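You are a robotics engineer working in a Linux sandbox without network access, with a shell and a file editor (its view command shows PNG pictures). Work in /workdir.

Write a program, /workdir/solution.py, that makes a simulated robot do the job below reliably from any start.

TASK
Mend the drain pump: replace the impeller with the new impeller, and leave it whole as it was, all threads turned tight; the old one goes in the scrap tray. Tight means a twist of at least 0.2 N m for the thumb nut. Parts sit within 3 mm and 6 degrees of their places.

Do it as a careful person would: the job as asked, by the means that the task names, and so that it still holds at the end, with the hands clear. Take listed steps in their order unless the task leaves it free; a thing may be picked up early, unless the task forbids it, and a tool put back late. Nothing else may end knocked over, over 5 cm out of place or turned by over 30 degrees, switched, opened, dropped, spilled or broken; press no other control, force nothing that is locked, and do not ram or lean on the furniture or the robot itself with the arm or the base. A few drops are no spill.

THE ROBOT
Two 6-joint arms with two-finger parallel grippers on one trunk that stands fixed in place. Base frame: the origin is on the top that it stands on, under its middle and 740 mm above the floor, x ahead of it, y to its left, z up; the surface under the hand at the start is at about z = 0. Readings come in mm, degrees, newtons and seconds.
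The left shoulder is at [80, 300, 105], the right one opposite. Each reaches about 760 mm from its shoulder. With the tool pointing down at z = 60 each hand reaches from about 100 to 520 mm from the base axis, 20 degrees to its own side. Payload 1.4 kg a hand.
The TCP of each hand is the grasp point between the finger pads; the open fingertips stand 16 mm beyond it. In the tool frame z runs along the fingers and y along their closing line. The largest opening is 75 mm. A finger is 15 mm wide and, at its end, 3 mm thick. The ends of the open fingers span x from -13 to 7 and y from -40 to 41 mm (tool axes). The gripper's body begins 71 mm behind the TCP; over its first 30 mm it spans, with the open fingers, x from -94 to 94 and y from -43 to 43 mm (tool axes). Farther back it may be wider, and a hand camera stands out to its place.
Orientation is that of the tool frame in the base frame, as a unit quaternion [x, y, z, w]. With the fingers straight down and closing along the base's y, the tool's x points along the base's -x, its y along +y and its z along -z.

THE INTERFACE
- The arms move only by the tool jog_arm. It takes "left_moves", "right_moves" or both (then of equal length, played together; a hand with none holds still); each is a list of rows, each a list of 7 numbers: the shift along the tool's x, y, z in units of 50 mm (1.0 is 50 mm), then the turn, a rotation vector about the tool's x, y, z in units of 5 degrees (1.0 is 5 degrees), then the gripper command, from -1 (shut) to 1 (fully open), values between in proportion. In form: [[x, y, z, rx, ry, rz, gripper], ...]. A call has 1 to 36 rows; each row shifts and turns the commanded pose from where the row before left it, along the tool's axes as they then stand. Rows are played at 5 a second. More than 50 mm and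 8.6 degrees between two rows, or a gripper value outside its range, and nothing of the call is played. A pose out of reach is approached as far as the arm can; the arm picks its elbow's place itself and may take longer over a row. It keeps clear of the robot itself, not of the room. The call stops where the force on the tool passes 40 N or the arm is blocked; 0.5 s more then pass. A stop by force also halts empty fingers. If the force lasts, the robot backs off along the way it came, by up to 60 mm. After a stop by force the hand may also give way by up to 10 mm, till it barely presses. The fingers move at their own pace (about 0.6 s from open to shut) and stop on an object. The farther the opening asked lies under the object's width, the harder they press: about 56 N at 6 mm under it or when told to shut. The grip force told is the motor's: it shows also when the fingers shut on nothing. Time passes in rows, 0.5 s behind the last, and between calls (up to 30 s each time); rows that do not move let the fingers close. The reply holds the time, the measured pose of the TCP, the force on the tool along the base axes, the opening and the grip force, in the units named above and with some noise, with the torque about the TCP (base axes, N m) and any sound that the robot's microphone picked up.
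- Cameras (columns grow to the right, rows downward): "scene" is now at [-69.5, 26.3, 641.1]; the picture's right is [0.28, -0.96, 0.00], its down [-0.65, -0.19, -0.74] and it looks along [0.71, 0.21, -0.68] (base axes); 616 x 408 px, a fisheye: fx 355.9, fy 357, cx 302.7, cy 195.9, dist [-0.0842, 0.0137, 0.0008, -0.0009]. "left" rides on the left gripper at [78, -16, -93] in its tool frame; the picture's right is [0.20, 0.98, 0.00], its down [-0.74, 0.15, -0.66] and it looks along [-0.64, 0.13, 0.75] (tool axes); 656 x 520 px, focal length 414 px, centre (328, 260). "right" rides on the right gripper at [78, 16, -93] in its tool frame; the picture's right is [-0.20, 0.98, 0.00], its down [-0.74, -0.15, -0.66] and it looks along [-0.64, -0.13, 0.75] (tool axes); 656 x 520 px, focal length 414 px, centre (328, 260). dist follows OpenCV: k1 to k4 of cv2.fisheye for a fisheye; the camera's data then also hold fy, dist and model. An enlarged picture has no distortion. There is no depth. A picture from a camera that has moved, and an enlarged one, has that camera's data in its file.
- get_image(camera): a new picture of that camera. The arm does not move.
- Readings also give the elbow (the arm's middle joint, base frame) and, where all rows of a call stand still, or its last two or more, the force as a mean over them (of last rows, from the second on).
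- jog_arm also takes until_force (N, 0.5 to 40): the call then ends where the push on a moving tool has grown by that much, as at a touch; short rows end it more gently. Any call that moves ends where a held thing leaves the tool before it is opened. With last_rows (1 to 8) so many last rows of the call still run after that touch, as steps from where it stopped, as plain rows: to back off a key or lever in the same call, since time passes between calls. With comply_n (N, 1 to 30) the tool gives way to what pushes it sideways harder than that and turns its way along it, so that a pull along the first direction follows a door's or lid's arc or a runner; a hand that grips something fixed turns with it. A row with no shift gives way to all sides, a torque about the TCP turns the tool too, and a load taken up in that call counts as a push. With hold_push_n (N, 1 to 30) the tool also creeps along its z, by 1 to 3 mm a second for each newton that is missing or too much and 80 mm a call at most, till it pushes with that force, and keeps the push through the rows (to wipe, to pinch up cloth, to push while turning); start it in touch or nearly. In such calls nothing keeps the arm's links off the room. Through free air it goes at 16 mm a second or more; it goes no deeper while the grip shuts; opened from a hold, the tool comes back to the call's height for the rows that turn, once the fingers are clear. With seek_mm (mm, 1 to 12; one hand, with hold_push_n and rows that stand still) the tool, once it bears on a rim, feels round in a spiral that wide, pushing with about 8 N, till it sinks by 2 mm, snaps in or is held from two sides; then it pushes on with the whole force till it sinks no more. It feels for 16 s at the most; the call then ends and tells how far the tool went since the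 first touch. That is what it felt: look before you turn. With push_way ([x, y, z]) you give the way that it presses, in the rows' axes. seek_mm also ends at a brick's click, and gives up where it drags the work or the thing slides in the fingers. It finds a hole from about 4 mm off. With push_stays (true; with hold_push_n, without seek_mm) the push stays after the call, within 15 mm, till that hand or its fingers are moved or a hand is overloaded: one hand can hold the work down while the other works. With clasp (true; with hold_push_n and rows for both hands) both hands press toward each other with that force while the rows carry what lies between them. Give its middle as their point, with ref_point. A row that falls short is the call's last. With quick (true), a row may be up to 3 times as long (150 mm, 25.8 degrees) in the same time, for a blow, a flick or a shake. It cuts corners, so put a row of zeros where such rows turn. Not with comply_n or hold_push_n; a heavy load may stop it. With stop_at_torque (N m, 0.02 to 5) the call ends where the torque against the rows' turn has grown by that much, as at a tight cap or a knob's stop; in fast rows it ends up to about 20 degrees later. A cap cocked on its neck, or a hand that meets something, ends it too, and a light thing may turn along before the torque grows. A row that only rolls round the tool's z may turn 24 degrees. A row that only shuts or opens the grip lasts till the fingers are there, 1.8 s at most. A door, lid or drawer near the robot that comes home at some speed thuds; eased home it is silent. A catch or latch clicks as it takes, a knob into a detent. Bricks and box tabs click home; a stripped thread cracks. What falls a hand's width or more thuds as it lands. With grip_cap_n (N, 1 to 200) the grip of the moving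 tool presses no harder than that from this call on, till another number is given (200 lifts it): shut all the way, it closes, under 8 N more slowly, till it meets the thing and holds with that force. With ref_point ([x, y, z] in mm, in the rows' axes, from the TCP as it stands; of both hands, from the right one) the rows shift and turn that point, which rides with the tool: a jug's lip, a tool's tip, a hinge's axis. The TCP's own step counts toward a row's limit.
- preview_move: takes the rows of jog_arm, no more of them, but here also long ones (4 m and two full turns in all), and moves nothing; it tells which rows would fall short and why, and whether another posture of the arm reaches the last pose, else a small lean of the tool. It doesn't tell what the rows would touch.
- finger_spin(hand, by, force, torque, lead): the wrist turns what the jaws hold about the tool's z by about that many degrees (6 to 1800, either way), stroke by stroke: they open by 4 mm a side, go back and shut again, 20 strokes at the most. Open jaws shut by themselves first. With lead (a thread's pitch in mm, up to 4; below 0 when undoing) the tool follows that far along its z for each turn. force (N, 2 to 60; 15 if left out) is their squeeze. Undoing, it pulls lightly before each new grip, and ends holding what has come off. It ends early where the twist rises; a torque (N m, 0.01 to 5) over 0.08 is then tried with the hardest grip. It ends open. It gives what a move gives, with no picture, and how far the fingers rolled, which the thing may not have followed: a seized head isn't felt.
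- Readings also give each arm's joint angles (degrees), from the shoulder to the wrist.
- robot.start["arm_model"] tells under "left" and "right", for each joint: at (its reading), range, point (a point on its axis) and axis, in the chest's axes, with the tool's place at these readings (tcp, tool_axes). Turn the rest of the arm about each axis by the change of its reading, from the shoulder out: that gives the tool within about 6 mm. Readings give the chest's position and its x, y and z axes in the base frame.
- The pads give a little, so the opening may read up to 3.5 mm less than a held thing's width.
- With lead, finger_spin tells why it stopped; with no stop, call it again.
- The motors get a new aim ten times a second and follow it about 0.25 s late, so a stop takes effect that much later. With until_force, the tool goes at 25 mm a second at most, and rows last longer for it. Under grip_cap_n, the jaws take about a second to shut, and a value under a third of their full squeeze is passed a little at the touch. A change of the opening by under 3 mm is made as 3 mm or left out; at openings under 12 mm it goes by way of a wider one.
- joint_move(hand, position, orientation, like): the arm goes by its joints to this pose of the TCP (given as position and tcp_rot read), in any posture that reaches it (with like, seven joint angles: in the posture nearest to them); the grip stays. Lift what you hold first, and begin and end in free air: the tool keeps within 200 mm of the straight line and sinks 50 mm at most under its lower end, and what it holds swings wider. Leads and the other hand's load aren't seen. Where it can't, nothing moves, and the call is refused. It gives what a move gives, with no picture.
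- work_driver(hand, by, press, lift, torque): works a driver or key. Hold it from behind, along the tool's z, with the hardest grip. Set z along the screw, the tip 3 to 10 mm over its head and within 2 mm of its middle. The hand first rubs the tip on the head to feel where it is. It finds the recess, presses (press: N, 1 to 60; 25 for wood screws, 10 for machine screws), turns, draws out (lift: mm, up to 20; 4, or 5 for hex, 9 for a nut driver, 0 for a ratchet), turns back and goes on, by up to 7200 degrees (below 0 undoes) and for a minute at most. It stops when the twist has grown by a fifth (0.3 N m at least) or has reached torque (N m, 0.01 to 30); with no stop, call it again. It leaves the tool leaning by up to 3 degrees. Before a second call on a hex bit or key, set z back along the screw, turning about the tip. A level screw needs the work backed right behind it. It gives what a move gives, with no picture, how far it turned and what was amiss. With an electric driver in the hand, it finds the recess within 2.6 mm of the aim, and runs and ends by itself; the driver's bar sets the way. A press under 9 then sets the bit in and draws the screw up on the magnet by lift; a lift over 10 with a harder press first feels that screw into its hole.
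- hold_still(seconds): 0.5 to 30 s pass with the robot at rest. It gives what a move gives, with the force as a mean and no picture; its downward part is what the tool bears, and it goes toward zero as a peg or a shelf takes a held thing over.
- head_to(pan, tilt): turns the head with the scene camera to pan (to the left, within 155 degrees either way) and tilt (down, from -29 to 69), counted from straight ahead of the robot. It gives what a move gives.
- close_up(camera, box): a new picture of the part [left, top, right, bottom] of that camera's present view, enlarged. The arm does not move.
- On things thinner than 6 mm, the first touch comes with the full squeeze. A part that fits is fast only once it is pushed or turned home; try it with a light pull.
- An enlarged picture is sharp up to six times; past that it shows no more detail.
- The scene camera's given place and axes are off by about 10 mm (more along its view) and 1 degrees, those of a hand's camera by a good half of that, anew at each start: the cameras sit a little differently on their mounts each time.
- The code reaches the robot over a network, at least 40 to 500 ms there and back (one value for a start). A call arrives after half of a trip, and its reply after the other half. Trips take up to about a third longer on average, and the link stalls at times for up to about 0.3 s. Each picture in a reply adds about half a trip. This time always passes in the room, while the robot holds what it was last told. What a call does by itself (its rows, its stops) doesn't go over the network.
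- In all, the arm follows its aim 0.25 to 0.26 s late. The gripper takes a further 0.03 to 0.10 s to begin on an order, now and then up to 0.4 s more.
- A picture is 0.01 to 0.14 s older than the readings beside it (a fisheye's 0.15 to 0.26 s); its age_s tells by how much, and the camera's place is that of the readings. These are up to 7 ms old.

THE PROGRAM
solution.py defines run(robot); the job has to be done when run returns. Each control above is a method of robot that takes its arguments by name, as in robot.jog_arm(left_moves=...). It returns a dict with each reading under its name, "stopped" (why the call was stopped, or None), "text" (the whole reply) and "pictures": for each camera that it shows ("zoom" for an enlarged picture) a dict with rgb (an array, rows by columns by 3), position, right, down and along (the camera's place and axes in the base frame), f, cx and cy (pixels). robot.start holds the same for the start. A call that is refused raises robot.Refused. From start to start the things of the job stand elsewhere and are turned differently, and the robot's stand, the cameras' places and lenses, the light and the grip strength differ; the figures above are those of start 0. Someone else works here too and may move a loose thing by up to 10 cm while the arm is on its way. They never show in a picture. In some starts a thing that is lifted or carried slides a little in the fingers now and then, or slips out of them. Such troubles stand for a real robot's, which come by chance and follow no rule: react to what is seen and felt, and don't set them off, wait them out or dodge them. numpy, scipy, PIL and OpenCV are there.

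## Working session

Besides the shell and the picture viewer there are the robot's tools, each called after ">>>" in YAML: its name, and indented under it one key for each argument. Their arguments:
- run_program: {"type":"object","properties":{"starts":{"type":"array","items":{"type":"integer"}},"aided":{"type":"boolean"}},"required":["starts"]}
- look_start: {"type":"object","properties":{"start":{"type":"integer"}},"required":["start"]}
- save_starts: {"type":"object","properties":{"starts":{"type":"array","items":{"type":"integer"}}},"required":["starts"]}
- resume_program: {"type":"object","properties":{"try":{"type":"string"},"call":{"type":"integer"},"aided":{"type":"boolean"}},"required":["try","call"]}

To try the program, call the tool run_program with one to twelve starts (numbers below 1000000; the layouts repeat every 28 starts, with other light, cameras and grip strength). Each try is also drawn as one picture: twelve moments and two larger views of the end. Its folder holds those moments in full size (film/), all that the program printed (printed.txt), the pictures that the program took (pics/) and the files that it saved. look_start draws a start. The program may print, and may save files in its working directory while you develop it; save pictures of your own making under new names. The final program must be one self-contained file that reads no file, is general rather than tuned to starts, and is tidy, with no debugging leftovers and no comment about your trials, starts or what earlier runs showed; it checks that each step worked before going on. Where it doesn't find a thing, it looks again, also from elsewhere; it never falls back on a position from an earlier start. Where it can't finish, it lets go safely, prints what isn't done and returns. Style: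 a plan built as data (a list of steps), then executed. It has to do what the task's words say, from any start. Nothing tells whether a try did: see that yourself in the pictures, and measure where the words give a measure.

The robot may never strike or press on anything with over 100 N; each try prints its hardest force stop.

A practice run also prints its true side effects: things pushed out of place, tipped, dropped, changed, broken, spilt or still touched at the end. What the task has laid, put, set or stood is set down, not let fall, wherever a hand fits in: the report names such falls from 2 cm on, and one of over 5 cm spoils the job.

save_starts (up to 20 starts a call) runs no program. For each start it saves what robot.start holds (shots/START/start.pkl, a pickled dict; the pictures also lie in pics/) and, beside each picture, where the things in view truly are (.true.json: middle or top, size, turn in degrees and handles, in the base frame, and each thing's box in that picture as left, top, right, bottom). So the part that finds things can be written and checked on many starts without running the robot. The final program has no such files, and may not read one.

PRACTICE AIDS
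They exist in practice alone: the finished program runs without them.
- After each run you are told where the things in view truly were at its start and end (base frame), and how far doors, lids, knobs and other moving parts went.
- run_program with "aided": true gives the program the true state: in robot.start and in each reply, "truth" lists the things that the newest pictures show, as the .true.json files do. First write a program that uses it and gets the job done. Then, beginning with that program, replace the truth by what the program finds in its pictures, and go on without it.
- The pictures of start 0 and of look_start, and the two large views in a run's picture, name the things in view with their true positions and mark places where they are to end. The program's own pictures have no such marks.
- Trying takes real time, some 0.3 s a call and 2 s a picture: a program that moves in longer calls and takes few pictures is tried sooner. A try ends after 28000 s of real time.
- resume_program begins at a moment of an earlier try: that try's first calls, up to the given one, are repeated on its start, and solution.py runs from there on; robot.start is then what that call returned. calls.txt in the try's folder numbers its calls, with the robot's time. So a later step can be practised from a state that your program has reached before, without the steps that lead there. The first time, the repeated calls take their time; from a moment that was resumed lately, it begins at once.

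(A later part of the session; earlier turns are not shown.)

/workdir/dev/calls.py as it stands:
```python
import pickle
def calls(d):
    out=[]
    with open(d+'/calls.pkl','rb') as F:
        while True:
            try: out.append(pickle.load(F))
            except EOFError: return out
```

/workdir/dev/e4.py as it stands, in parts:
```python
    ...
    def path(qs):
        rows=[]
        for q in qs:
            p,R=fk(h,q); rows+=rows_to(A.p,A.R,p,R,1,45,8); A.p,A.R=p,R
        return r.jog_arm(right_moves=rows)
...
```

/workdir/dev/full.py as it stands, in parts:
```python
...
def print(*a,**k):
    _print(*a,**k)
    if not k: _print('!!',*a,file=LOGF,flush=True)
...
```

```bash
cd /workdir && awk '/STEP 11/{p=1} /STEP 12/{p=0} p' runs/037_start65/log.txt | grep -v examine | cut -c1-190 | grep -vE "^#[0-9]+ (get_image|close_up)" | sed -n '28,135p'
```

```text
#347 t700.5 jog_ar r n11 [49.5, -106.2, 190.2] F [-3.2, 0.8, 0.9] [0.0, -0.05, -0.15] w 14.0 53.2 
  > gauge right 
   fit 348.1 sight score 0.25 n 245 moved [-0.82  1.81  0.1   0.29 -0.09  0.21] sd [1.48 0.9  1.89 0.28 0.46 0.46] 0.9s
   fit 348.2 sight score 0.88 n 205 moved [-8.33  0.95 -2.33  0.76  0.71 -0.91] sd [0.79 0.54 1.05 0.22 0.15 0.3 ] 4.9s
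   fit 348.3 measure score 0.65 n 192 moved [-0.68 -0.95 -0.78 -0.03 -0.12  0.21] sd [0.32 0.36 0.41 0.73 0.76 0.5 ] 1.0s
   fit 348.4 measure score 0.68 n 199 moved [-0.35 -0.7  -0.87  0.98 -1.21  0.77] sd [0.34 0.41 0.4  1.08 1.02 0.58] 14.3s
    miss [ 12.32  57.73  96.82  -6.55  -3.48 119.09]
#349 t708.1 jog_ar r n7 [104.5, -115.7, 178.9] F [-4.4, -2.9, -6.0] [0.06, -0.06, -0.11] w 14.0 53.5 
#350 t709.0 joint_ r n0 [104.8, -115.6, 178.8] F [0.1, 0.0, 1.2] [-0.01, -0.02, 0.01] w 14.0 53.4 {'like': [72.6, -23.9, 0.0, 110.6, 75.1, 81.5, -15.9]}
  > slip_on new impeller 
  > gauge right 
   fit 351.1 sight score 0.87 n 281 moved [-0.58  0.68 -1.92  0.12  0.55  0.36] sd [0.52 0.21 0.66 0.15 0.1  0.16] 0.4s
   fit 351.2 measure score 0.74 n 194 moved [ 0.43  0.54  0.25  0.03 -0.26  0.2 ] sd [0.3  0.33 0.39 0.7  0.7  0.49] 0.4s
   fit 351.3 measure score 0.73 n 200 moved [ 0.59  0.73  0.34  0.4  -0.75  0.26] sd [0.3  0.33 0.39 0.96 0.91 0.53] 17.5s
    miss [ -2.83   0.03  85.15   0.4   -0.04 119.51]
  > line_up new impeller 
#352 t716.0 jog_ar r n8 [104.5, -112.9, 122.9] F [1.3, 2.9, 2.3] [-0.09, 0.02, -0.01] w 14.0 53.1 
  > gauge right
   fit 353.1 sight score 0.83 n 394 moved [ 1.25  0.94  0.5   0.18 -0.18  0.21] sd [0.24 0.11 0.24 0.08 0.12 0.1 ] 2.1s
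   fit 353.2 measure score 0.79 n 138 moved [ 0.09  0.13  0.02  0.2  -0.2  -0.05] sd [0.34 0.38 0.46 0.73 0.68 0.53] 1.1s
    miss [ -0.89  -0.73  28.79   0.67   0.32 119.41]
#354 t718.0 jog_ar r n2 [104.8, -112.1, 115.1] F [-0.1, 2.4, 3.0] [-0.13, 0.02, -0.07] w 14.0 54.1 
  > gauge right
   fit 355.1 sight score 0.81 n 403 moved [-0.09 -0.02  0.21  0.02  0.01  0.01] sd [0.23 0.09 0.21 0.07 0.12 0.09] 2.6s
   fit 355.2 measure score 0.79 n 137 moved [-0.07 -0.04 -0.15  0.22 -0.17 -0.05] sd [0.32 0.37 0.44 0.73 0.67 0.53] 0.9s
    miss [  0.47  -1.08  20.77   0.08   0.32 119.95]
#356 t719.8 jog_ar r n1 [104.0, -113.8, 113.4] F [-0.6, -1.5, -0.5] [0.04, -0.05, -0.09] w 14.0 53.3 
#357 t720.7 jog_ar r n1 [102.4, -113.6, 114.0] F [2.5, 0.5, -0.2] [-0.04, 0.04, 0.03] w 14.0 53.6 
#358 t721.5 jog_ar r n1 [103.5, -113.4, 114.1] F [-1.8, -3.1, -2.5] [-0.06, -0.03, -0.06] w 14.0 53.3 
#359 t722.4 jog_ar r n1 [104.1, -113.5, 113.7] F [-0.6, -1.1, -1.0] [-0.03, -0.04, 0.02] w 14.0 53.1 
  > gauge right
   fit 360.1 sight score 0.80 n 405 moved [ 0.23  0.73 -0.17  0.11  0.   -0.01] sd [0.24 0.09 0.21 0.06 0.13 0.09] 1.7s
   fit 360.2 measure score 0.78 n 136 moved [ 0.08  0.12  0.1   0.14 -0.11  0.01] sd [0.31 0.37 0.43 0.72 0.67 0.51] 0.8s
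    miss [ -1.56  -0.22  19.46   1.09   0.59 120.14]
#361 t724.2 jog_ar r n1 [103.5, -113.2, 113.9] F [0.2, -0.9, -0.5] [-0.07, 0.03, -0.01] w 14.0 53.8 
#362 t725.1 jog_ar r n1 [103.1, -113.2, 113.9] F [0.4, -0.3, -0.1] [-0.05, -0.01, 0.04] w 14.0 53.8 
#363 t726.0 jog_ar r n1 [102.0, -112.6, 114.3] F [-1.0, -2.2, -2.4] [-0.06, 0.0, -0.02] w 14.0 53.6 
#364 t726.8 jog_ar r n1 [102.8, -112.6, 114.1] F [-3.0, -2.4, -3.1] [-0.11, 0.03, -0.03] w 14.0 53.1 
  > gauge right
   fit 365.1 sight score 0.78 n 430 moved [-0.31 -0.21  0.09 -0.05  0.05  0.12] sd [0.23 0.09 0.22 0.06 0.12 0.08] 2.5s
   fit 365.2 measure score 0.80 n 133 moved [-0.03  0.   -0.04  0.16 -0.01  0.06] sd [0.32 0.38 0.45 0.7  0.75 0.54] 0.9s
    miss [ -0.38   1.21  19.75   1.08   0.65 120.56]
#366 t728.6 jog_ar r n1 [103.3, -113.0, 114.1] F [-0.2, 2.4, 1.3] [0.03, -0.02, 0.04] w 14.0 53.5 
#367 t729.5 jog_ar r n1 [103.8, -112.9, 114.0] F [1.2, 1.7, -0.1] [0.11, -0.03, 0.05] w 14.0 53.2 
  > gauge right
   fit 368.1 sight score 0.79 n 407 moved [ 0.    0.22 -0.02  0.01  0.01  0.02] sd [0.22 0.09 0.2  0.06 0.12 0.08] 1.6s
   fit 368.2 measure score 0.82 n 139 moved [ 0.01  0.03 -0.03  0.12 -0.04  0.02] sd [0.31 0.36 0.45 0.69 0.69 0.53] 0.4s
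    miss [ -0.62   0.23  19.68   1.14   0.76 120.3 ]
#369 t731.4 jog_ar r n1 [103.2, -111.7, 107.3] F [0.3, -3.3, -2.3] [0.1, 0.02, 0.08] w 14.0 53.4 
#370 t732.3 jog_ar r n1 [103.4, -112.2, 104.2] F [0.9, 3.2, 3.7] [-0.11, 0.0, -0.06] w 14.0 52.9 
#371 t733.1 jog_ar r n1 [104.3, -112.2, 100.0] F [-1.1, 1.9, 2.1] [-0.07, 0.05, -0.03] w 14.0 53.1 
#372 t734.0 jog_ar r n1 [103.3, -112.1, 95.1] F [0.6, 2.2, 2.6] [-0.07, -0.03, 0.0] w 14.0 53.3 
#373 t734.8 jog_ar r n1 [103.1, -111.9, 94.6] F [-0.3, -0.3, 6.3] [-0.15, -0.02, -0.08] w 14.0 52.8 
#374 t735.7 jog_ar r n1 [103.5, -111.8, 94.2] F [-1.1, -0.3, 11.2] [-0.06, -0.09, -0.04] w 14.0 53.4 
  > gauge right
   fit 375.1 sight score 0.79 n 478 moved [ 0.55  0.24 -0.44  0.1   0.13 -0.33] sd [0.25 0.08 0.15 0.07 0.17 0.08] 1.8s
   fit 375.2 measure score 0.73 n 135 moved [-0.    0.27  0.26  0.16  0.29 -0.17] sd [0.34 0.43 0.47 0.7  0.71 0.58] 0.8s
   fit 375.3 measure score 0.73 n 139 moved [-0.15  0.26  0.3   0.18  0.92 -0.53] sd [0.37 0.42 0.5  0.99 1.07 0.7 ] 18.1s
    miss [  0.51  -0.35   0.9   -1.     0.32 120.29]
  > press_home new impeller
#376 t742.3 jog_ar r n4 [103.5, -112.7, 93.8] F [-0.5, -1.0, 9.8] [0.03, -0.05, 0.01] w 14.0 53.4 
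#377 t743.4 jog_ar r n3 [103.6, -112.8, 93.6] F [-0.3, -0.4, 10.2] [0.02, -0.08, 0.03] w 14.0 52.9  right hand out of reach, approached as far as the arm can: row 2 (row 2: the arm would mee
#378 t744.2 joint_ r n0 [103.1, -112.0, 94.9] F [0.4, -1.7, 0.2] [0.08, 0.01, -0.01] w 14.0 53.1 {'like': [73.1, -27.8, 0.0, 132.6, 55.1, 81.5, -16.4]}
!! fit new impeller: the new impeller does not snap home
  > recover
  > withdraw left
#379 t745.1 jog_ar r n1 [103.1, -112.3, 102.3] F [-0.6, -2.3, -4.2] [0.13, -0.02, -0.01] w 14.0 53.3 
  > withdraw right
#380 t747.4 jog_ar r n8 [104.3, -111.2, 177.2] F [0.5, -1.7, -3.5] [0.13, 0.0, 0.07] w 14.0 52.9 
   fit 381.1 measure score 0.82 n 193 moved [-0.17 -0.28 -0.22  0.02  0.04 -0.01] sd [0.27 0.3  0.34 0.66 0.68 0.47] 0.8s
  > stand_up new impeller
  > choose_spin new impeller  
  < choose_spin [np.float64(1.5106587731816692), (array([ 101., -100.,   64.]), 151)]
  > choose_spin new impeller  
  < choose_spin [np.float64(24.587403677344923), (array([110.,  70.,   0.]), -90)]
  > carry new impeller 
#382 t753.1 jog_ar r n20 [130.8, 62.6, 85.5] F [-0.9, -0.3, 0.6] [-0.14, -0.02, 0.0] w 14.0 53.1 
#383 t754.0 joint_ r n0 [130.6, 62.4, 85.6] F [-0.9, 0.6, 0.1] [0.02, -0.05, 0.01] w 14.0 53.5 {'like': [74.0, 19.3, 0.0, 90.4, 65.0, 65.1, -73.3]}
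  > set_down new impeller 
   fit 384.1 measure score 0.74 n 196 moved [-0.01  0.31  0.17  0.16  0.25 -0.42] sd [0.27 0.33 0.34 0.73 0.63 0.5 ] 0.9s
   fit 384.2 measure score 0.78 n 194 moved [-0.32  0.    0.22 -1.22  1.57 -0.62] sd [0.31 0.36 0.38 1.09 0.98 0.56] 23.7s
#385 t759.5 jog_ar r n1 [129.1, 60.9, 81.2] F [-0.4, -2.6, 0.9] [-0.05, -0.05, -0.08] w 14.0 53.2 
#386 t760.4 jog_ar r n1 [128.9, 61.2, 78.9] F [-0.4, 0.0, 0.1] [-0.03, 0.01, 0.0] w 14.0 53.0 
#387 t761.2 jog_ar r n1 [129.3, 61.5, 72.7] F [0.4, -0.5, 2.6] [-0.04, 0.04, -0.02] w 14.0 53.3 
#388 t762.1 jog_ar r n1 [128.9, 59.5, 62.3] F [0.1, 0.3, 0.9] [-0.1, 0.0, 0.03] w 14.0 53.4 
#389 t762.9 jog_ar r n1 [128.7, 59.9, 54.0] F [-0.2, 0.8, 1.5] [-0.08, 0.0, -0.03] w 14.0 53.3 
#390 t763.8 jog_ar r n1 [128.9, 60.4, 44.4] F [0.5, 0.8, 2.4] [-0.12, 0.05, -0.01] w 14.0 53.0 
#391 t764.6 jog_ar r n1 [129.0, 60.5, 39.6] F [-0.5, 0.8, 2.0] [-0.09, 0.04, -0.03] w 14.0 53.2 
#392 t765.5 jog_ar r n1 [129.3, 61.4, 36.4] F [-1.3, 0.4, 2.2] [-0.07, 0.02, -0.01] w 14.0 53.0 
#393 t766.3 jog_ar r n1 [129.4, 60.9, 32.7] F [-0.6, -1.1, 3.0] [-0.09, -0.06, -0.02] w 14.0 53.6 
#394 t767.2 jog_ar r n1 [129.3, 61.0, 32.5] F [-0.6, 2.9, 7.3] [-0.13, -0.18, -0.06] w 14.0 53.5 
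  > let_go new impeller 
#395 t768.0 jog_ar r n1 [129.3, 60.9, 33.0] F [-0.2, 0.6, 0.1] [-0.01, 0.01, -0.03] w 14.0 53.4 
#396 t769.1 jog_ar r n1 [129.2, 61.0, 32.9] F [-0.9, -0.6, 0.6] [0.0, 0.01, -0.01] w 32.0 0.1 
#397 t770.7 jog_ar r n5 [129.6, 61.2, 86.3] F [-1.5, -3.9, -3.6] [0.11, -0.04, 0.01] w 32.0 0.0 
   fit 398.1 sight score 0.83 n 184 moved [2.28 1.56 5.69 0.57 0.14 0.43] sd [0.41 0.55 0.8  0.54 0.47 0.42] 0.6s
  > stand_up new impeller
  > choose_grasp new impeller  
  < choose_grasp ['left', (array([-3., -6., 32.]), -120)]
  > come_down left new impeller 
#399 t781.0 jog_ar r n36 [265.1, -353.2, 146.7] F [3.9, -0.1, 0.3] [-0.02, -0.11, 0.01] w 32.0 0.0 
#400 t782.9 jog_ar r n6 [223.7, -393.0, 149.4] F [4.5, -1.1, 3.0] [-0.04, -0.1, 0.08] w 32.0 0.1 
#401 t788.2 jog_ar l n23 [100.8, 58.0, 88.7] F [1.4, -0.1, 2.7] [0.11, 0.03, -0.11] w 32.0 0.0 
#402 t789.0 joint_ l n0 [101.0, 58.1, 88.9] F [-0.6, 0.2, -0.3] [-0.02, -0.02, 0.0] w 32.0 0.2 {'like': [80.9, -10.7, 0.0, 121.7, 56.5, 101.9, 48.5]}
   fit 403.1 sight score 0.26 n 168 moved [ 1.03  2.65 -1.36  0.01  0.15  1.89] sd [0.53 1.2  1.73 0.9  0.96 1.38] 1.0s
   fit 403.2 sight score 0.79 n 160 moved [ 2.77  6.44  3.98  0.38 -0.86 -0.19] sd [0.33 0.91 1.15 0.68 0.73 0.64] 5.2s
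#404 t791.8 jog_ar l n3 [105.5, 56.9, 53.1] F [-0.9, -0.5, 3.7] [0.13, 0.01, 0.03] w 32.0 0.1 
   fit 405.1 sight score 0.67 n 210 moved [-0.03 -0.46 -1.11 -0.16  0.05  0.26] sd [0.26 0.67 0.65 0.51 0.48 0.51] 0.6s
```

```bash
cd /workdir && cat > dev/moves.py <<'E'
# truth of one thing over time (only changes)
import sys; sys.path.insert(0,'/workdir/dev')
from calls import calls
import numpy as np
d,name,a,b=sys.argv[1],sys.argv[2],int(sys.argv[3]),int(sys.argv[4]); last=None
for n,_,k,e in calls(d):
    if a<=n<=b and e.get('truth'):
        now=sorted((t['centre'],t['yaw'],t['tilt']) for t in e['truth'] if t['name']==name and 'centre' in t)
        if now and now!=last: print(n,now); last=now
E
echo 39 imp; python dev/moves.py runs/037_start39 'new impeller' 0 350 | head; echo 86; python dev/moves.py runs/037_start86 'lint chamber' 260 460 | head -20; echo 91;  python dev/moves.py runs/037_start91 'thumb nut' 215 470 | head -30; echo 72;  python dev/moves.py runs/037_start72 'scrap tray' 0 470 | head -30
```

```text
39 imp
1 [([251.0, -79.0, 12.0], -7.0, 0)]
317 [([192.0, -53.0, 12.0], -5.0, 0)]
318 [([169.0, -42.0, 12.0], -5.0, 0)]
347 [([168.0, -45.0, 20.0], -5.0, 1)]
348 [([168.0, -43.0, 66.0], -5.0, 0)]
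350 [([200.0, 40.0, 175.0], 47.0, 4)]
86
260 [([200.0, 57.0, 112.0], -90.0, 0)]
277 [([200.0, 58.0, 119.0], -90.0, 0)]
278 [([199.0, 59.0, 165.0], -90.0, 0)]
280 [([266.0, 322.0, 71.0], 29.0, 1)]
281 [([267.0, 323.0, 71.0], 29.0, 1)]
283 [([266.0, 323.0, 67.0], 29.0, 1)]
284 [([266.0, 323.0, 63.0], 29.0, 1)]
285 [([266.0, 323.0, 58.0], 29.0, 1)]
286 [([266.0, 323.0, 48.0], 29.0, 1)]
287 [([265.0, 323.0, 38.0], 29.0, 1)]
288 [([266.0, 323.0, 28.0], 29.0, 1)]
289 [([266.0, 323.0, 24.0], 29.0, 1)]
290 [([266.0, 323.0, 21.0], 29.0, 1)]
291 [([266.0, 323.0, 18.0], 29.0, 1)]
294 [([266.0, 323.0, 17.0], 29.0, 0)]
437 [([209.0, 279.0, 17.0], 30.0, 0)]
438 [([207.0, 277.0, 17.0], 30.0, 0)]
452 [([207.0, 277.0, 17.0], 29.0, 0)]
453 [([204.0, 277.0, 24.0], 29.0, 0)]
454 [([204.0, 276.0, 70.0], 29.0, 1)]
91
215 [([111.0, 76.0, 8.0], -48.0, 0), ([131.0, -4.0, 56.0], -32.0, 3)]
216 [([111.0, 76.0, 8.0], -48.0, 0), ([131.0, -4.0, 51.0], -32.0, 3)]
217 [([111.0, 76.0, 8.0], -48.0, 0), ([131.0, -3.0, 41.0], -32.0, 3)]
218 [([111.0, 76.0, 8.0], -48.0, 0), ([131.0, -4.0, 31.0], -32.0, 3)]
219 [([111.0, 76.0, 8.0], -48.0, 0), ([131.0, -4.0, 22.0], -32.0, 3)]
220 [([111.0, 76.0, 8.0], -48.0, 0), ([132.0, -5.0, 19.0], -32.0, 3)]
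221 [([111.0, 76.0, 8.0], -48.0, 0), ([131.0, -4.0, 14.0], -32.0, 3)]
222 [([111.0, 76.0, 8.0], -48.0, 0), ([131.0, -4.0, 10.0], -32.0, 3)]
223 [([111.0, 76.0, 8.0], -48.0, 0), ([131.0, -4.0, 8.0], -32.0, 3)]
225 [([111.0, 76.0, 8.0], -48.0, 0), ([131.0, -5.0, 8.0], -32.0, 3)]
226 [([111.0, 76.0, 8.0], -48.0, 0), ([131.0, -4.0, 8.0], -32.0, 0)]
450 [([131.0, -4.0, 8.0], -32.0, 0), ([135.0, 142.0, 8.0], -49.0, 0)]
451 [([131.0, -4.0, 8.0], -32.0, 0), ([137.0, 148.0, 8.0], -49.0, 0)]
462 [([131.0, -4.0, 8.0], -32.0, 0), ([136.0, 149.0, 8.0], -49.0, 0)]
463 [([131.0, -4.0, 8.0], -32.0, 0), ([135.0, 151.0, 15.0], -49.0, 0)]
464 [([131.0, -4.0, 8.0], -32.0, 0), ([136.0, 151.0, 61.0], -49.0, 0)]
466 [([131.0, -4.0, 8.0], -32.0, 0), ([195.0, 111.0, 167.0], 66.0, 4)]
468 [([131.0, -4.0, 8.0], -32.0, 0), ([249.0, 96.0, 156.0], 103.0, 3)]
469 [([131.0, -4.0, 8.0], -32.0, 0), ([249.0, 95.0, 156.0], 103.0, 3)]
72
1 [([185.0, -436.0, 11.0], -75.0, 0)]
```

```bash
cd /workdir && awk '/STEP 14/{p=1} /STEP 15/{p=0} p' runs/037_start39/log.txt | grep -E "^!!|  < |  > (stand_up|choose_righting|let_go|lift_off|search_view|recover)" | cut -c1-150 | head -90; python dev/moves.py runs/037_start39 'thumb nut' 480 735 | python -c "
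import sys,ast
last=None
for l in sys.stdin:
    n,r=l.split(' ',1); r=[x for x in ast.literal_eval(r) if x[0][2]<30]
    if r!=last: print(n,r); last=r
" | head -70
```

```text
  > stand_up first thumb nut
  < choose_grasp ['left', (array([ 5., -4., 23.]), -40)]
  > lift_off left first thumb nut 
  < choose_spin [np.float64(18.325349033001544), (array([254., 105., 125.]), 171)]
!! run down first thumb nut: stopped in row 9 (left hand): the held thing left the tool; the commanded pose is now the measured one
  > recover
  > search_view first thumb nut left  
  < search_view 0.6127463857247878
  > search_view first thumb nut left  
  < search_view 0.7990356406624228
  > stand_up first thumb nut
  > choose_righting first thumb nut
  < choose_righting ['left', (array([ 3.,  0., 20.]), 180), 0, np.float64(74.0)]
  > lift_off left first thumb nut 
  < choose_spin [np.float64(30.01121255524174), (array([110.,  90.,   0.]), -30)]
  > let_go first thumb nut 
  > search_view first thumb nut left  
  < search_view 0.8680145386050693
  > choose_righting first thumb nut
  < choose_righting ['left', (array([11., -0., 22.]), 0), 0, np.float64(74.0)]
  > lift_off left first thumb nut 
  < choose_spin [np.float64(6.533481709743008), (array([110.,  90.,   0.]), -120)]
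  < choose_spin [np.float64(10.84724330949134), (array([130.,  90.,   0.]), -120)]
  < choose_spin [np.float64(27.32918425537173), (array([250., 390.,   0.]), -90)]
!! run down first thumb nut: stopped in row 11 (left hand): the held thing left the tool; the commanded pose is now the measured one
  > recover
  > search_view first thumb nut left  
  < search_view 0.6
  > search_view first thumb nut left  
  < search_view 0.9137644839502201
  > stand_up first thumb nut
  > choose_righting first thumb nut
  < choose_righting ['left', (array([ 0.,  1., 21.]), 90), 90, np.float64(18.5)]
  > lift_off left first thumb nut 
  < choose_spin [np.float64(5.506365678089651), (array([110.,  90.,   0.]), -120)]
  < choose_spin [np.float64(-8.147952564969614), (array([130.,  50.,   0.]), 60)]
  < choose_spin [np.float64(3.365821187607203), (array([110., 110.,   0.]), -120)]
  < choose_spin [np.float64(76.19420432276598), (array([270., 390.,   0.]), -60)]
  > let_go first thumb nut 
  > search_view first thumb nut left  
  < search_view 0.7395438128979954
  > choose_righting first thumb nut
  < choose_righting ['left', (array([-3.,  1., 20.]), -18), 162, np.float64(74.0)]
  > lift_off left first thumb nut 
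  < choose_spin [np.float64(15.407536557216027), (array([250., 390.,   0.]), -30)]
  < choose_spin [np.float64(56.23793274146769), (array([250., 370.,   0.]), 60)]
  > let_go first thumb nut 
  > search_view first thumb nut left  
  < search_view 0.8101059486970872
  > choose_righting first thumb nut
  < choose_righting ['left', (array([11., -0., 22.]), 0), 0, np.float64(74.0)]
  > lift_off left first thumb nut 
  < choose_spin [np.float64(29.95902656087361), (array([250., 390.,   0.]), -90)]
  > let_go first thumb nut 
  > search_view first thumb nut left  
  < search_view 0.7541773390960473
  > choose_righting first thumb nut
  < choose_righting ['left', (array([ 0.,  3., 20.]), -90), 90, np.float64(74.0)]
  > lift_off left first thumb nut 
  < choose_spin [np.float64(43.920425855915155), (array([250., 390.,   0.]), 60)]
  > let_go first thumb nut 
  > search_view first thumb nut left  
  < search_view 0.606698609324039
  > search_view first thumb nut left  
  < search_view 0.7117167412802552
  > choose_righting first thumb nut
  < choose_righting ['left', (array([ 8., -0., 23.]), 0), 0, 44]
  > lift_off left first thumb nut 
  < choose_spin [np.float64(25.587394301681087), (array([250., 370.,   0.]), 180)]
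  > let_go first thumb nut 
!! run down first thumb nut: the first thumb nut does not stay upright
  > recover
  > stand_up first thumb nut
  < choose_grasp ['left', (array([ 2.,  6., 23.]), 70)]
  > lift_off left first thumb nut 
  < choose_spin [np.float64(18.293845784865194), (array([254., 105., 125.]), 111)]
  > let_go first thumb nut  pump
  < seat True 5.8 [([250.0, 96.0, 138.0], 44.0)]
  < choose_strokes ['left', 5, np.float64(-61.25883346833471), np.float64(148.7411665316653), np.float64(43.74116653166529)]
  < seat True 6.37 [([250.0, 96.0, 138.0], 44.0)]
  < seat True 6.45 [([250.0, 96.0, 138.0], 44.0)]
  < seat True 5.03 [([250.0, 96.0, 138.0], 44.0)]
  < seat True 4.32 [([250.0, 96.0, 138.0], -166.0)]
  < seat True 3.79 [([250.0, 96.0, 137.0], -16.0)]
  < seat True 3.22 [([250.0, 96.0, 137.0], 135.0)]
  < seat True 2.75 [([250.0, 96.0, 136.0], -75.0)]
  < seat True 1.98 [([250.0, 96.0, 135.0], 75.0)]
  < seat True 1.51 [([250.0, 96.0, 135.0], -136.0)]
  < seat True 0.91 [([250.0, 96.0, 134.0], 14.0)]
  < seat True 0.3 [([250.0, 96.0, 134.0], 164.0)]
480 [([123.0, -51.0, 8.0], -67.0, 0), ([124.0, 50.0, 8.0], -51.0, 0)]
481 [([123.0, -51.0, 8.0], -67.0, 0), ([123.0, 53.0, 16.0], -51.0, 1)]
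482 [([123.0, -51.0, 8.0], -67.0, 0)]
505 [([123.0, -51.0, 8.0], -67.0, 0), ([133.0, 107.0, 8.0], -37.0, 180)]
506 [([123.0, -51.0, 8.0], -67.0, 0), ([134.0, 106.0, 17.0], -37.0, 180)]
507 [([123.0, -51.0, 8.0], -67.0, 0)]
516 [([102.0, 92.0, 27.0], -125.0, 106), ([123.0, -51.0, 8.0], -67.0, 0)]
517 [([102.0, 93.0, 17.0], -125.0, 106), ([123.0, -51.0, 8.0], -67.0, 0)]
518 [([102.0, 92.0, 14.0], -125.0, 106), ([123.0, -51.0, 8.0], -67.0, 0)]
519 [([103.0, 90.0, 14.0], -125.0, 106), ([123.0, -51.0, 8.0], -67.0, 0)]
520 [([104.0, 87.0, 14.0], -125.0, 105), ([123.0, -51.0, 8.0], -67.0, 0)]
521 [([103.0, 87.0, 14.0], -125.0, 105), ([123.0, -51.0, 8.0], -67.0, 0)]
522 [([99.0, 88.0, 13.0], -121.0, 90), ([123.0, -51.0, 8.0], -67.0, 0)]
535 [([100.0, 91.0, 22.0], -121.0, 90), ([123.0, -51.0, 8.0], -67.0, 0)]
536 [([123.0, -51.0, 8.0], -67.0, 0)]
538 [([123.0, -51.0, 8.0], -67.0, 0), ([177.0, 63.0, 8.0], -145.0, 180)]
559 [([123.0, -51.0, 8.0], -67.0, 0), ([177.0, 63.0, 8.0], -146.0, 180)]
560 [([123.0, -51.0, 8.0], -67.0, 0), ([177.0, 65.0, 15.0], -146.0, 180)]
561 [([123.0, -51.0, 8.0], -67.0, 0)]
572 [([123.0, -51.0, 8.0], -67.0, 0), ([277.0, 382.0, 22.0], 103.0, 160)]
573 [([123.0, -51.0, 8.0], -67.0, 0), ([277.0, 383.0, 19.0], 103.0, 160)]
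574 [([123.0, -51.0, 8.0], -67.0, 0), ([279.0, 385.0, 16.0], 103.0, 160)]
575 [([123.0, -51.0, 8.0], -67.0, 0), ([278.0, 384.0, 12.0], 103.0, 160)]
576 [([123.0, -51.0, 8.0], -67.0, 0), ([278.0, 383.0, 11.0], 103.0, 160)]
577 [([123.0, -51.0, 8.0], -67.0, 0), ([279.0, 383.0, 12.0], 103.0, 160)]
579 [([123.0, -51.0, 8.0], -67.0, 0), ([281.0, 381.0, 8.0], 103.0, 180)]
594 [([123.0, -51.0, 8.0], -67.0, 0), ([280.0, 382.0, 8.0], 103.0, 180)]
595 [([123.0, -51.0, 8.0], -67.0, 0), ([281.0, 382.0, 14.0], 103.0, 180)]
596 [([123.0, -51.0, 8.0], -67.0, 0)]
607 [([123.0, -51.0, 8.0], -67.0, 0), ([252.0, 384.0, 28.0], 6.0, 108)]
608 [([123.0, -51.0, 8.0], -67.0, 0), ([253.0, 385.0, 26.0], 6.0, 108)]
609 [([123.0, -51.0, 8.0], -67.0, 0), ([252.0, 384.0, 20.0], 6.0, 108)]
610 [([123.0, -51.0, 8.0], -67.0, 0), ([252.0, 384.0, 18.0], 5.0, 108)]
611 [([123.0, -51.0, 8.0], -67.0, 0), ([252.0, 384.0, 15.0], 6.0, 108)]
612 [([123.0, -51.0, 8.0], -67.0, 0), ([254.0, 384.0, 15.0], 6.0, 107)]
614 [([123.0, -51.0, 8.0], -67.0, 0), ([248.0, 384.0, 13.0], -125.0, 90)]
615 [([123.0, -51.0, 8.0], -67.0, 0), ([245.0, 379.0, 13.0], -125.0, 90)]
630 [([123.0, -51.0, 8.0], -67.0, 0), ([243.0, 377.0, 21.0], -125.0, 90)]
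631 [([123.0, -51.0, 8.0], -67.0, 0)]
642 [([123.0, -51.0, 8.0], -67.0, 0), ([260.0, 381.0, 22.0], 63.0, 165)]
643 [([123.0, -51.0, 8.0], -67.0, 0), ([260.0, 381.0, 18.0], 63.0, 165)]
644 [([123.0, -51.0, 8.0], -67.0, 0), ([260.0, 381.0, 15.0], 63.0, 165)]
645 [([123.0, -51.0, 8.0], -67.0, 0), ([260.0, 380.0, 12.0], 63.0, 165)]
648 [([123.0, -51.0, 8.0], -67.0, 0), ([260.0, 380.0, 8.0], 64.0, 180)]
661 [([123.0, -51.0, 8.0], -67.0, 0), ([259.0, 380.0, 14.0], 64.0, 180)]
662 [([123.0, -51.0, 8.0], -67.0, 0)]
672 [([123.0, -51.0, 8.0], -67.0, 0), ([256.0, 370.0, 28.0], -15.0, 111)]
673 [([123.0, -51.0, 8.0], -67.0, 0), ([256.0, 371.0, 24.0], -16.0, 111)]
674 [([123.0, -51.0, 8.0], -67.0, 0), ([257.0, 371.0, 19.0], -16.0, 111)]
675 [([123.0, -51.0, 8.0], -67.0, 0), ([256.0, 371.0, 16.0], -16.0, 111)]
677 [([123.0, -51.0, 8.0], -67.0, 0), ([257.0, 371.0, 16.0], -17.0, 110)]
679 [([123.0, -51.0, 8.0], -67.0, 0), ([236.0, 352.0, 10.0], -154.0, 39)]
695 [([123.0, -51.0, 8.0], -67.0, 0), ([237.0, 352.0, 10.0], -154.0, 39)]
696 [([123.0, -51.0, 8.0], -67.0, 0), ([236.0, 352.0, 19.0], -154.0, 39)]
697 [([123.0, -51.0, 8.0], -67.0, 0)]
706 [([123.0, -51.0, 8.0], -67.0, 0), ([259.0, 355.0, 27.0], 112.0, 3)]
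707 [([123.0, -51.0, 8.0], -67.0, 0), ([258.0, 355.0, 17.0], 112.0, 3)]
708 [([123.0, -51.0, 8.0], -67.0, 0), ([260.0, 355.0, 14.0], 112.0, 3)]
709 [([123.0, -51.0, 8.0], -67.0, 0), ([258.0, 355.0, 11.0], 112.0, 3)]
710 [([123.0, -51.0, 8.0], -67.0, 0), ([259.0, 355.0, 8.0], 112.0, 3)]
713 [([123.0, -51.0, 8.0], -67.0, 0), ([259.0, 355.0, 8.0], 113.0, 0)]
726 [([123.0, -51.0, 8.0], -67.0, 0), ([259.0, 356.0, 8.0], 113.0, 1)]
727 [([123.0, -51.0, 8.0], -67.0, 0), ([257.0, 355.0, 16.0], 113.0, 0)]
728 [([123.0, -51.0, 8.0], -67.0, 0)]
```

```bash
cd /workdir && for s in 72 43; do echo "#### $s"; grep -E "BELIEF" runs/037_start$s/log.txt | sed -n '2p;3p' | cut -c1-260; awk '/STEP 10/{p=1} /STEP 11/{p=0} p' runs/037_start$s/log.txt | awk '/> carry/{q=1} q' | grep -vE "examine|^#[0-9]+ (get_image|close_up)" | cut -c1-200 | grep -vE "jog_ar . n1 "; done
```

```text
#### 72
   BELIEF [('pump', [203.3, -157.4, 0.0], -89), ('leaflet', [335.6, -22.6, 0.0], -97), ('new impel', [260.5, -304.8, 0.0], -160), ('old impel', [203.3, -157.4, 64.0], -89), ('volute', [203.3, -157.4, 65.0], -89), ('lint cham', [203.3, -157.4, 95.0], -89), ('fi
   BELIEF [('pump', [203.3, -157.4, 0.0], -89), ('scrap tra', [192.7, -482.5, 0.0], 107), ('leaflet', [335.6, -22.6, 0.0], -97), ('new impel', [260.5, -304.8, 0.0], -160), ('old impel', [203.3, -157.4, 64.0], -89), ('volute', [203.3, -157.4, 65.0], -89), ('lin
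  > carry old impeller 
#330 t611.1 jog_ar r n33 [201.9, -473.3, 84.5] F [0.7, 1.0, 1.7] [0.09, 0.03, 0.01] w 13.4 45.9 
#331 t612.0 joint_ r n0 [202.6, -472.6, 83.8] F [-0.1, 0.7, -2.2] [-0.06, -0.06, 0.03] w 13.4 46.2 {'like': [-50.1, -18.6, 0.0, 129.0, 51.2, 96.5, 22.1]}
   fit 332.1 sight score 0.02 n 148 moved [ 0.27 -0.41 -0.16  0.01 -0.05  0.73] sd [14.02  2.91  5.22  0.94  1.44  3.12] 0.6s
   fit 332.2 sight score 0.46 n 136 moved [-2.14 10.1   2.41  0.05  0.44 -1.55] sd [12.74  0.16  0.45  0.85  0.68  0.51] 2.4s
!! scrap old impeller, scrap tray: the scrap tray is not where it was
  > recover
  > withdraw left
  > withdraw right
   fit 333.1 measure score 0.57 n 187 moved [-0.16 -0.08 -1.03 -0.16 -0.12  0.43] sd [0.57 0.28 0.6  0.81 0.76 0.81] 0.2s
   fit 333.2 measure score 0.89 n 185 moved [-1.26  0.2  -2.05  0.34  0.49  3.54] sd [0.45 0.23 0.44 0.87 0.83 0.47] 10.4s
  > search_view scrap tray right  
  < search_view 0.8595401257068127
  > stand_up old impeller
  > choose_spin old impeller  
  < choose_spin [np.float64(25.63738979594691), (array([ 173., -452.,    4.]), 66)]
  > carry old impeller 
#336 t627.5 jog_ar r n22 [188.2, -443.1, 85.3] F [-3.4, -0.6, -0.9] [0.01, -0.05, 0.06] w 13.4 46.2 
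#337 t628.4 joint_ r n0 [188.2, -443.3, 85.3] F [0.4, 0.1, 0.4] [-0.02, 0.0, 0.01] w 13.4 46.5 {'like': [-44.7, -19.1, 0.0, 128.2, 68.0, 108.5, 83.0]}
   fit 338.1 sight score 0.64 n 130 moved [-4.48 -9.33 -1.01  0.03 -0.3   1.06] sd [3.43 2.45 3.34 0.94 1.06 0.79] 1.4s
   fit 338.2 sight score 0.72 n 133 moved [ -9.9  -13.32   4.29   0.8    0.23   1.4 ] sd [0.94 0.19 0.4  0.67 0.9  0.65] 7.9s
  > set_down old impeller 
   fit 339.1 measure score 0.80 n 177 moved [-0.   -0.05 -0.07 -0.08 -0.06  0.07] sd [0.43 0.23 0.43 0.7  0.8  0.46] 0.4s
  > let_go old impeller 
#352 t644.6 jog_ar r n5 [193.7, -426.7, 88.4] F [0.3, 1.4, -3.4] [-0.09, -0.04, -0.05] w 32.6 0.0 
   fit 353.1 sight score 0.86 n 173 moved [ 1.42  0.95 -2.2   1.18 -0.25  0.7 ] sd [0.61 0.34 0.86 0.58 0.55 0.51] 0.9s
   BELIEF [('pump', [203.3, -157.4, 0.0], -89), ('scrap tra', [176.7, -434.6, 0.0], -163), ('leaflet', [335.6, -22.6, 0.0], -97), ('new impel', [260.5, -304.8, 0.0], -160), ('old impel', [176.9, -434.
   offsets [array([ 1.08,  0.52, -0.84, -0.2 ,  1.66, -0.89]), array([-2.27, -1.75,  1.17,  0.46,  0.54, -1.83])]
   TRUTH [('seal ring', [200.0, -150.0, 63.0], -90.0, 0), ('pump volute', [117.0, 89.0, 15.0], -91.0, 0), ('lint chamber', [381.0, -378.0, 17.0], 178.0, 0), ('new impeller', [250.0, -290.0, 12.0], -11
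#### 43
   BELIEF [('pump', [254.3, 1.5, 0.0], -89), ('scrap tra', [301.6, -241.4, 0.0], 157), ('leaflet', [427.7, -41.8, 0.0], -91), ('new impel', [164.4, -278.4, 0.0], -120), ('old impel', [254.3, 1.5, 64.0], -89), ('volute', [254.3, 1.5, 65.0], -89), ('lint cham', 
   BELIEF [('pump', [254.3, 1.5, 0.0], -89), ('scrap tra', [301.6, -241.4, 0.0], 157), ('leaflet', [427.7, -41.8, 0.0], -91), ('new impel', [164.4, -278.4, 0.0], -120), ('old impel', [254.3, 1.5, 64.0], -89), ('volute', [254.3, 1.5, 65.0], -89), ('lint cham', 
  > carry old impeller 
#285 t557.1 jog_ar r n18 [294.7, -246.0, 84.8] F [4.8, 1.5, 2.2] [-0.06, 0.07, -0.04] w 14.1 47.9 
#286 t558.2 joint_ r n0 [294.6, -246.2, 84.7] F [0.6, -0.3, 0.2] [0.01, -0.02, -0.02] w 14.1 47.8 {'like': [11.9, -11.0, 0.0, 123.0, 53.5, 82.6, -23.1]}
   fit 287.1 sight score 0.24 n 165 moved [ 3.1  -0.61 -5.54  0.81 -0.77  0.54] sd [0.25 0.63 1.32 0.74 0.88 0.6 ] 0.9s
   fit 287.2 sight score 0.66 n 172 moved [21.06 -3.72  7.62 -1.3   0.5  -0.57] sd [0.7  0.39 0.61 0.59 0.62 0.61] 4.8s
  > set_down old impeller 
   fit 288.1 measure score 0.74 n 160 moved [-0.    0.   -0.13  0.    0.11  0.09] sd [0.55 0.18 0.48 0.72 0.82 0.57] 0.4s
   fit 288.2 measure score 0.75 n 169 moved [ 0.82 -0.16 -0.07 -0.8  -2.42  0.25] sd [0.62 0.22 0.5  1.07 1.39 0.7 ] 9.6s
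  > let_go old impeller 
#303 t581.1 jog_ar r n5 [273.4, -235.4, 83.3] F [0.9, 0.0, -3.7] [0.01, -0.09, 0.02] w 31.9 0.0 
   fit 304.1 sight score 0.14 n 160 moved [ 0.79  1.26  0.22  0.21 -0.09  0.1 ] sd [1.84 0.42 2.15 0.7  0.71 1.09] 0.4s
   fit 304.2 sight score 0.71 n 133 moved [ 5.33  0.5  -4.01 -0.08 -0.94 -0.04] sd [1.45 0.35 1.78 0.62 0.66 0.66] 2.0s
   BELIEF [('pump', [254.3, 1.5, 0.0], -89), ('scrap tra', [281.2, -234.7, 0.0], 157), ('leaflet', [427.7, -41.8, 0.0], -91), ('new impel', [164.4, -278.4, 0.0], -120), ('old impel', [281.1, -235.6, 4
   offsets [array([-0.8 ,  1.  , -1.68,  1.99,  0.45, -2.14]), array([ 0.25,  1.01, -0.4 , -0.42,  1.15, -0.43])]
   TRUTH [('pump volute', [375.0, 340.0, 15.0], -1.0, 0), ('lint chamber', [241.0, 202.0, 17.0], 29.0, 0), ('new impeller', [158.0, -270.0, 12.0], 89.0, 0), ('thumb nut', [128.0, 36.0, 8.0], -56.0, 0)
```

```bash
cd /workdir && for s in 88; do echo "#### $s"; awk '/STEP 11/{p=1} /STEP 12/{p=0} p' runs/037_start$s/log.txt | grep -vE "examine|^#[0-9]+ (get_image|close_up)" | cut -c1-180 | grep -vE "jog_ar . n1 |joint_" | head -70; done;  python dev/moves.py runs/037_start88 'new impeller' 0 450 | head
```

```text
#### 88
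==== STEP 11 fit new impeller at call 313 t515.4 wall 1034
  > stand_up new impeller
  > choose_grasp new impeller  
  < choose_grasp ['left', (array([-10.,  -3.,  31.]), -160)]
  > come_down left new impeller 
#314 t519.8 jog_ar r n11 [223.1, -394.8, 150.2] F [2.1, 0.4, 0.3] [-0.06, 0.0, 0.03] w 32.0 0.2 
#315 t525.8 jog_ar l n24 [87.3, -161.1, 88.0] F [-0.7, 5.9, -0.3] [0.05, 0.0, 0.04] w 31.7 0.1 
   fit 317.1 sight score 0.19 n 172 moved [-2.1  -2.12  0.23 -0.01 -0.01 -0.43] sd [2.26 1.28 2.   0.86 0.73 2.18] 0.4s
   fit 317.2 sight score 0.84 n 192 moved [ 9.89 14.76  5.61  0.56 -0.89  0.28] sd [0.71 0.45 0.63 0.56 0.57 0.67] 2.7s
!! fit new impeller: the new impeller has to be taken another way
  > recover
  > withdraw left
  > withdraw right
  > stand_up new impeller
  > choose_grasp new impeller  
!! fit new impeller: no hand can get at the new impeller
  > recover
  > withdraw left
  > withdraw right
  > search_view new impeller left  
  < search_view 0.6
#323 t589.5 jog_ar l n7 [99.5, 24.1, 173.8] F [0.0, -1.3, 0.2] [-0.12, 0.09, 0.03] w 74.6 0.0 
  > search_view new impeller left  
  < search_view 0.6
#329 t655.7 jog_ar l n23 [224.7, 393.4, 150.1] F [3.1, -0.2, 2.7] [-0.01, 0.02, -0.04] w 74.6 0.0 
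#330 head_to {'pan': 0, 'tilt': 60}
  > search_view new impeller scene  
  < search_view 0.6
#336 head_to {'pan': 55, 'tilt': 55}
  > search_view new impeller scene  
  < search_view 0.6
#342 head_to {'pan': -55, 'tilt': 55}
  > search_view new impeller scene  
  < search_view 0.6
#348 head_to {'pan': 0, 'tilt': 38}
  > search_view new impeller scene  
  < search_view 0.6
#354 head_to {'pan': 125, 'tilt': 64}
  > search_view new impeller scene  
  < search_view 0.6
#360 head_to {'pan': -125, 'tilt': 64}
  > search_view new impeller scene  
  < search_view 0.8350579552512445
  > stand_up new impeller
  > choose_grasp new impeller  
  < choose_grasp ['left', (array([-8., -3., 32.]), -160)]
  > come_down left new impeller 
#363 t940.3 jog_ar l n24 [92.4, -153.9, 92.0] F [0.1, -1.1, 1.1] [0.1, 0.01, 0.03] w 32.0 0.0 
   fit 365.1 sight score 0.13 n 172 moved [ 2.9   2.31 -3.97 -0.24  0.3   0.65] sd [2.28 1.38 2.58 0.97 1.04 2.08] 0.8s
   fit 365.2 sight score 0.81 n 184 moved [17.88 11.7   1.1   0.15 -0.9  -0.03] sd [0.92 0.57 0.97 0.64 0.76 0.63] 4.7s
!! fit new impeller: the new impeller has to be taken another way
  > recover
  > withdraw left
  > withdraw right
  > stand_up new impeller
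  > choose_grasp new impeller  
  < choose_grasp ['right', (array([-1., -0., 33.]), 10)]
  > come_down right new impeller 
#366 t952.2 jog_ar l n25 [224.4, 394.7, 150.9] F [4.6, 0.2, 3.9] [-0.04, -0.02, -0.03] w 32.0 0.0 
#367 t958.0 jog_ar r n22 [96.2, -171.3, 86.6] F [0.9, -0.1, 1.8] [0.08, 0.03, -0.05] w 32.0 0.0 
   fit 369.1 sight score 0.94 n 160 moved [ 0.78  0.49  3.28 -0.55 -0.11 -0.04] sd [0.2  0.22 1.26 0.8  0.84 0.65] 0.4s
#370 t960.4 jog_ar r n3 [97.3, -172.9, 52.2] F [-1.0, -0.6, 2.3] [-0.05, 0.05, -0.05] w 32.0 0.1 
   fit 371.1 sight score 0.89 n 175 moved [ 0.12  0.    0.26 -0.17  0.18  0.07] sd [0.2  0.2  0.89 0.59 0.52 0.48] 0.7s
#372 t962.1 jog_ar r n3 [97.0, -172.4, 34.5] F [-0.8, 0.6, 1.2] [-0.05, 0.03, -0.08] w 32.0 0.1 
   fit 373.1 sight score 0.83 n 168 moved [ 0.15  0.05 -0.14 -0.17  0.    0.24] sd [0.19 0.18 0.72 0.52 0.47 0.42] 0.8s
  > lift_off right new impeller 
#377 t967.1 jog_ar r n6 [97.9, -173.5, 90.6] F [1.4, 0.1, -2.3] [0.06, 0.0, 0.0] w 13.8 53.0 
   fit 378.1 measure score 0.87 n 93 moved [-0.37 -0.27 -1.45  0.25 -0.22 -0.25] sd [0.22 0.17 1.   0.86 0.74 0.75] 0.5s
  > choose_spin new impeller  
  < choose_spin [np.float64(-6.717808745501372), (array([253.,  -0.,  64.]), -30)]
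1 [([96.0, -176.0, 12.0], -144.0, 0)]
375 [([95.0, -175.0, 12.0], -144.0, 0)]
376 [([95.0, -177.0, 20.0], -144.0, 0)]
377 [([95.0, -176.0, 68.0], -144.0, 0)]
379 [([350.0, -110.0, 84.0], 71.0, 6)]
380 [([365.0, -113.0, 72.0], 61.0, 0)]
381 [([365.0, -113.0, 72.0], 60.0, 0)]
383 [([366.0, -112.0, 65.0], 61.0, 2)]
384 [([367.0, -112.0, 64.0], 61.0, 2)]
385 [([366.0, -112.0, 60.0], 61.0, 2)]
```

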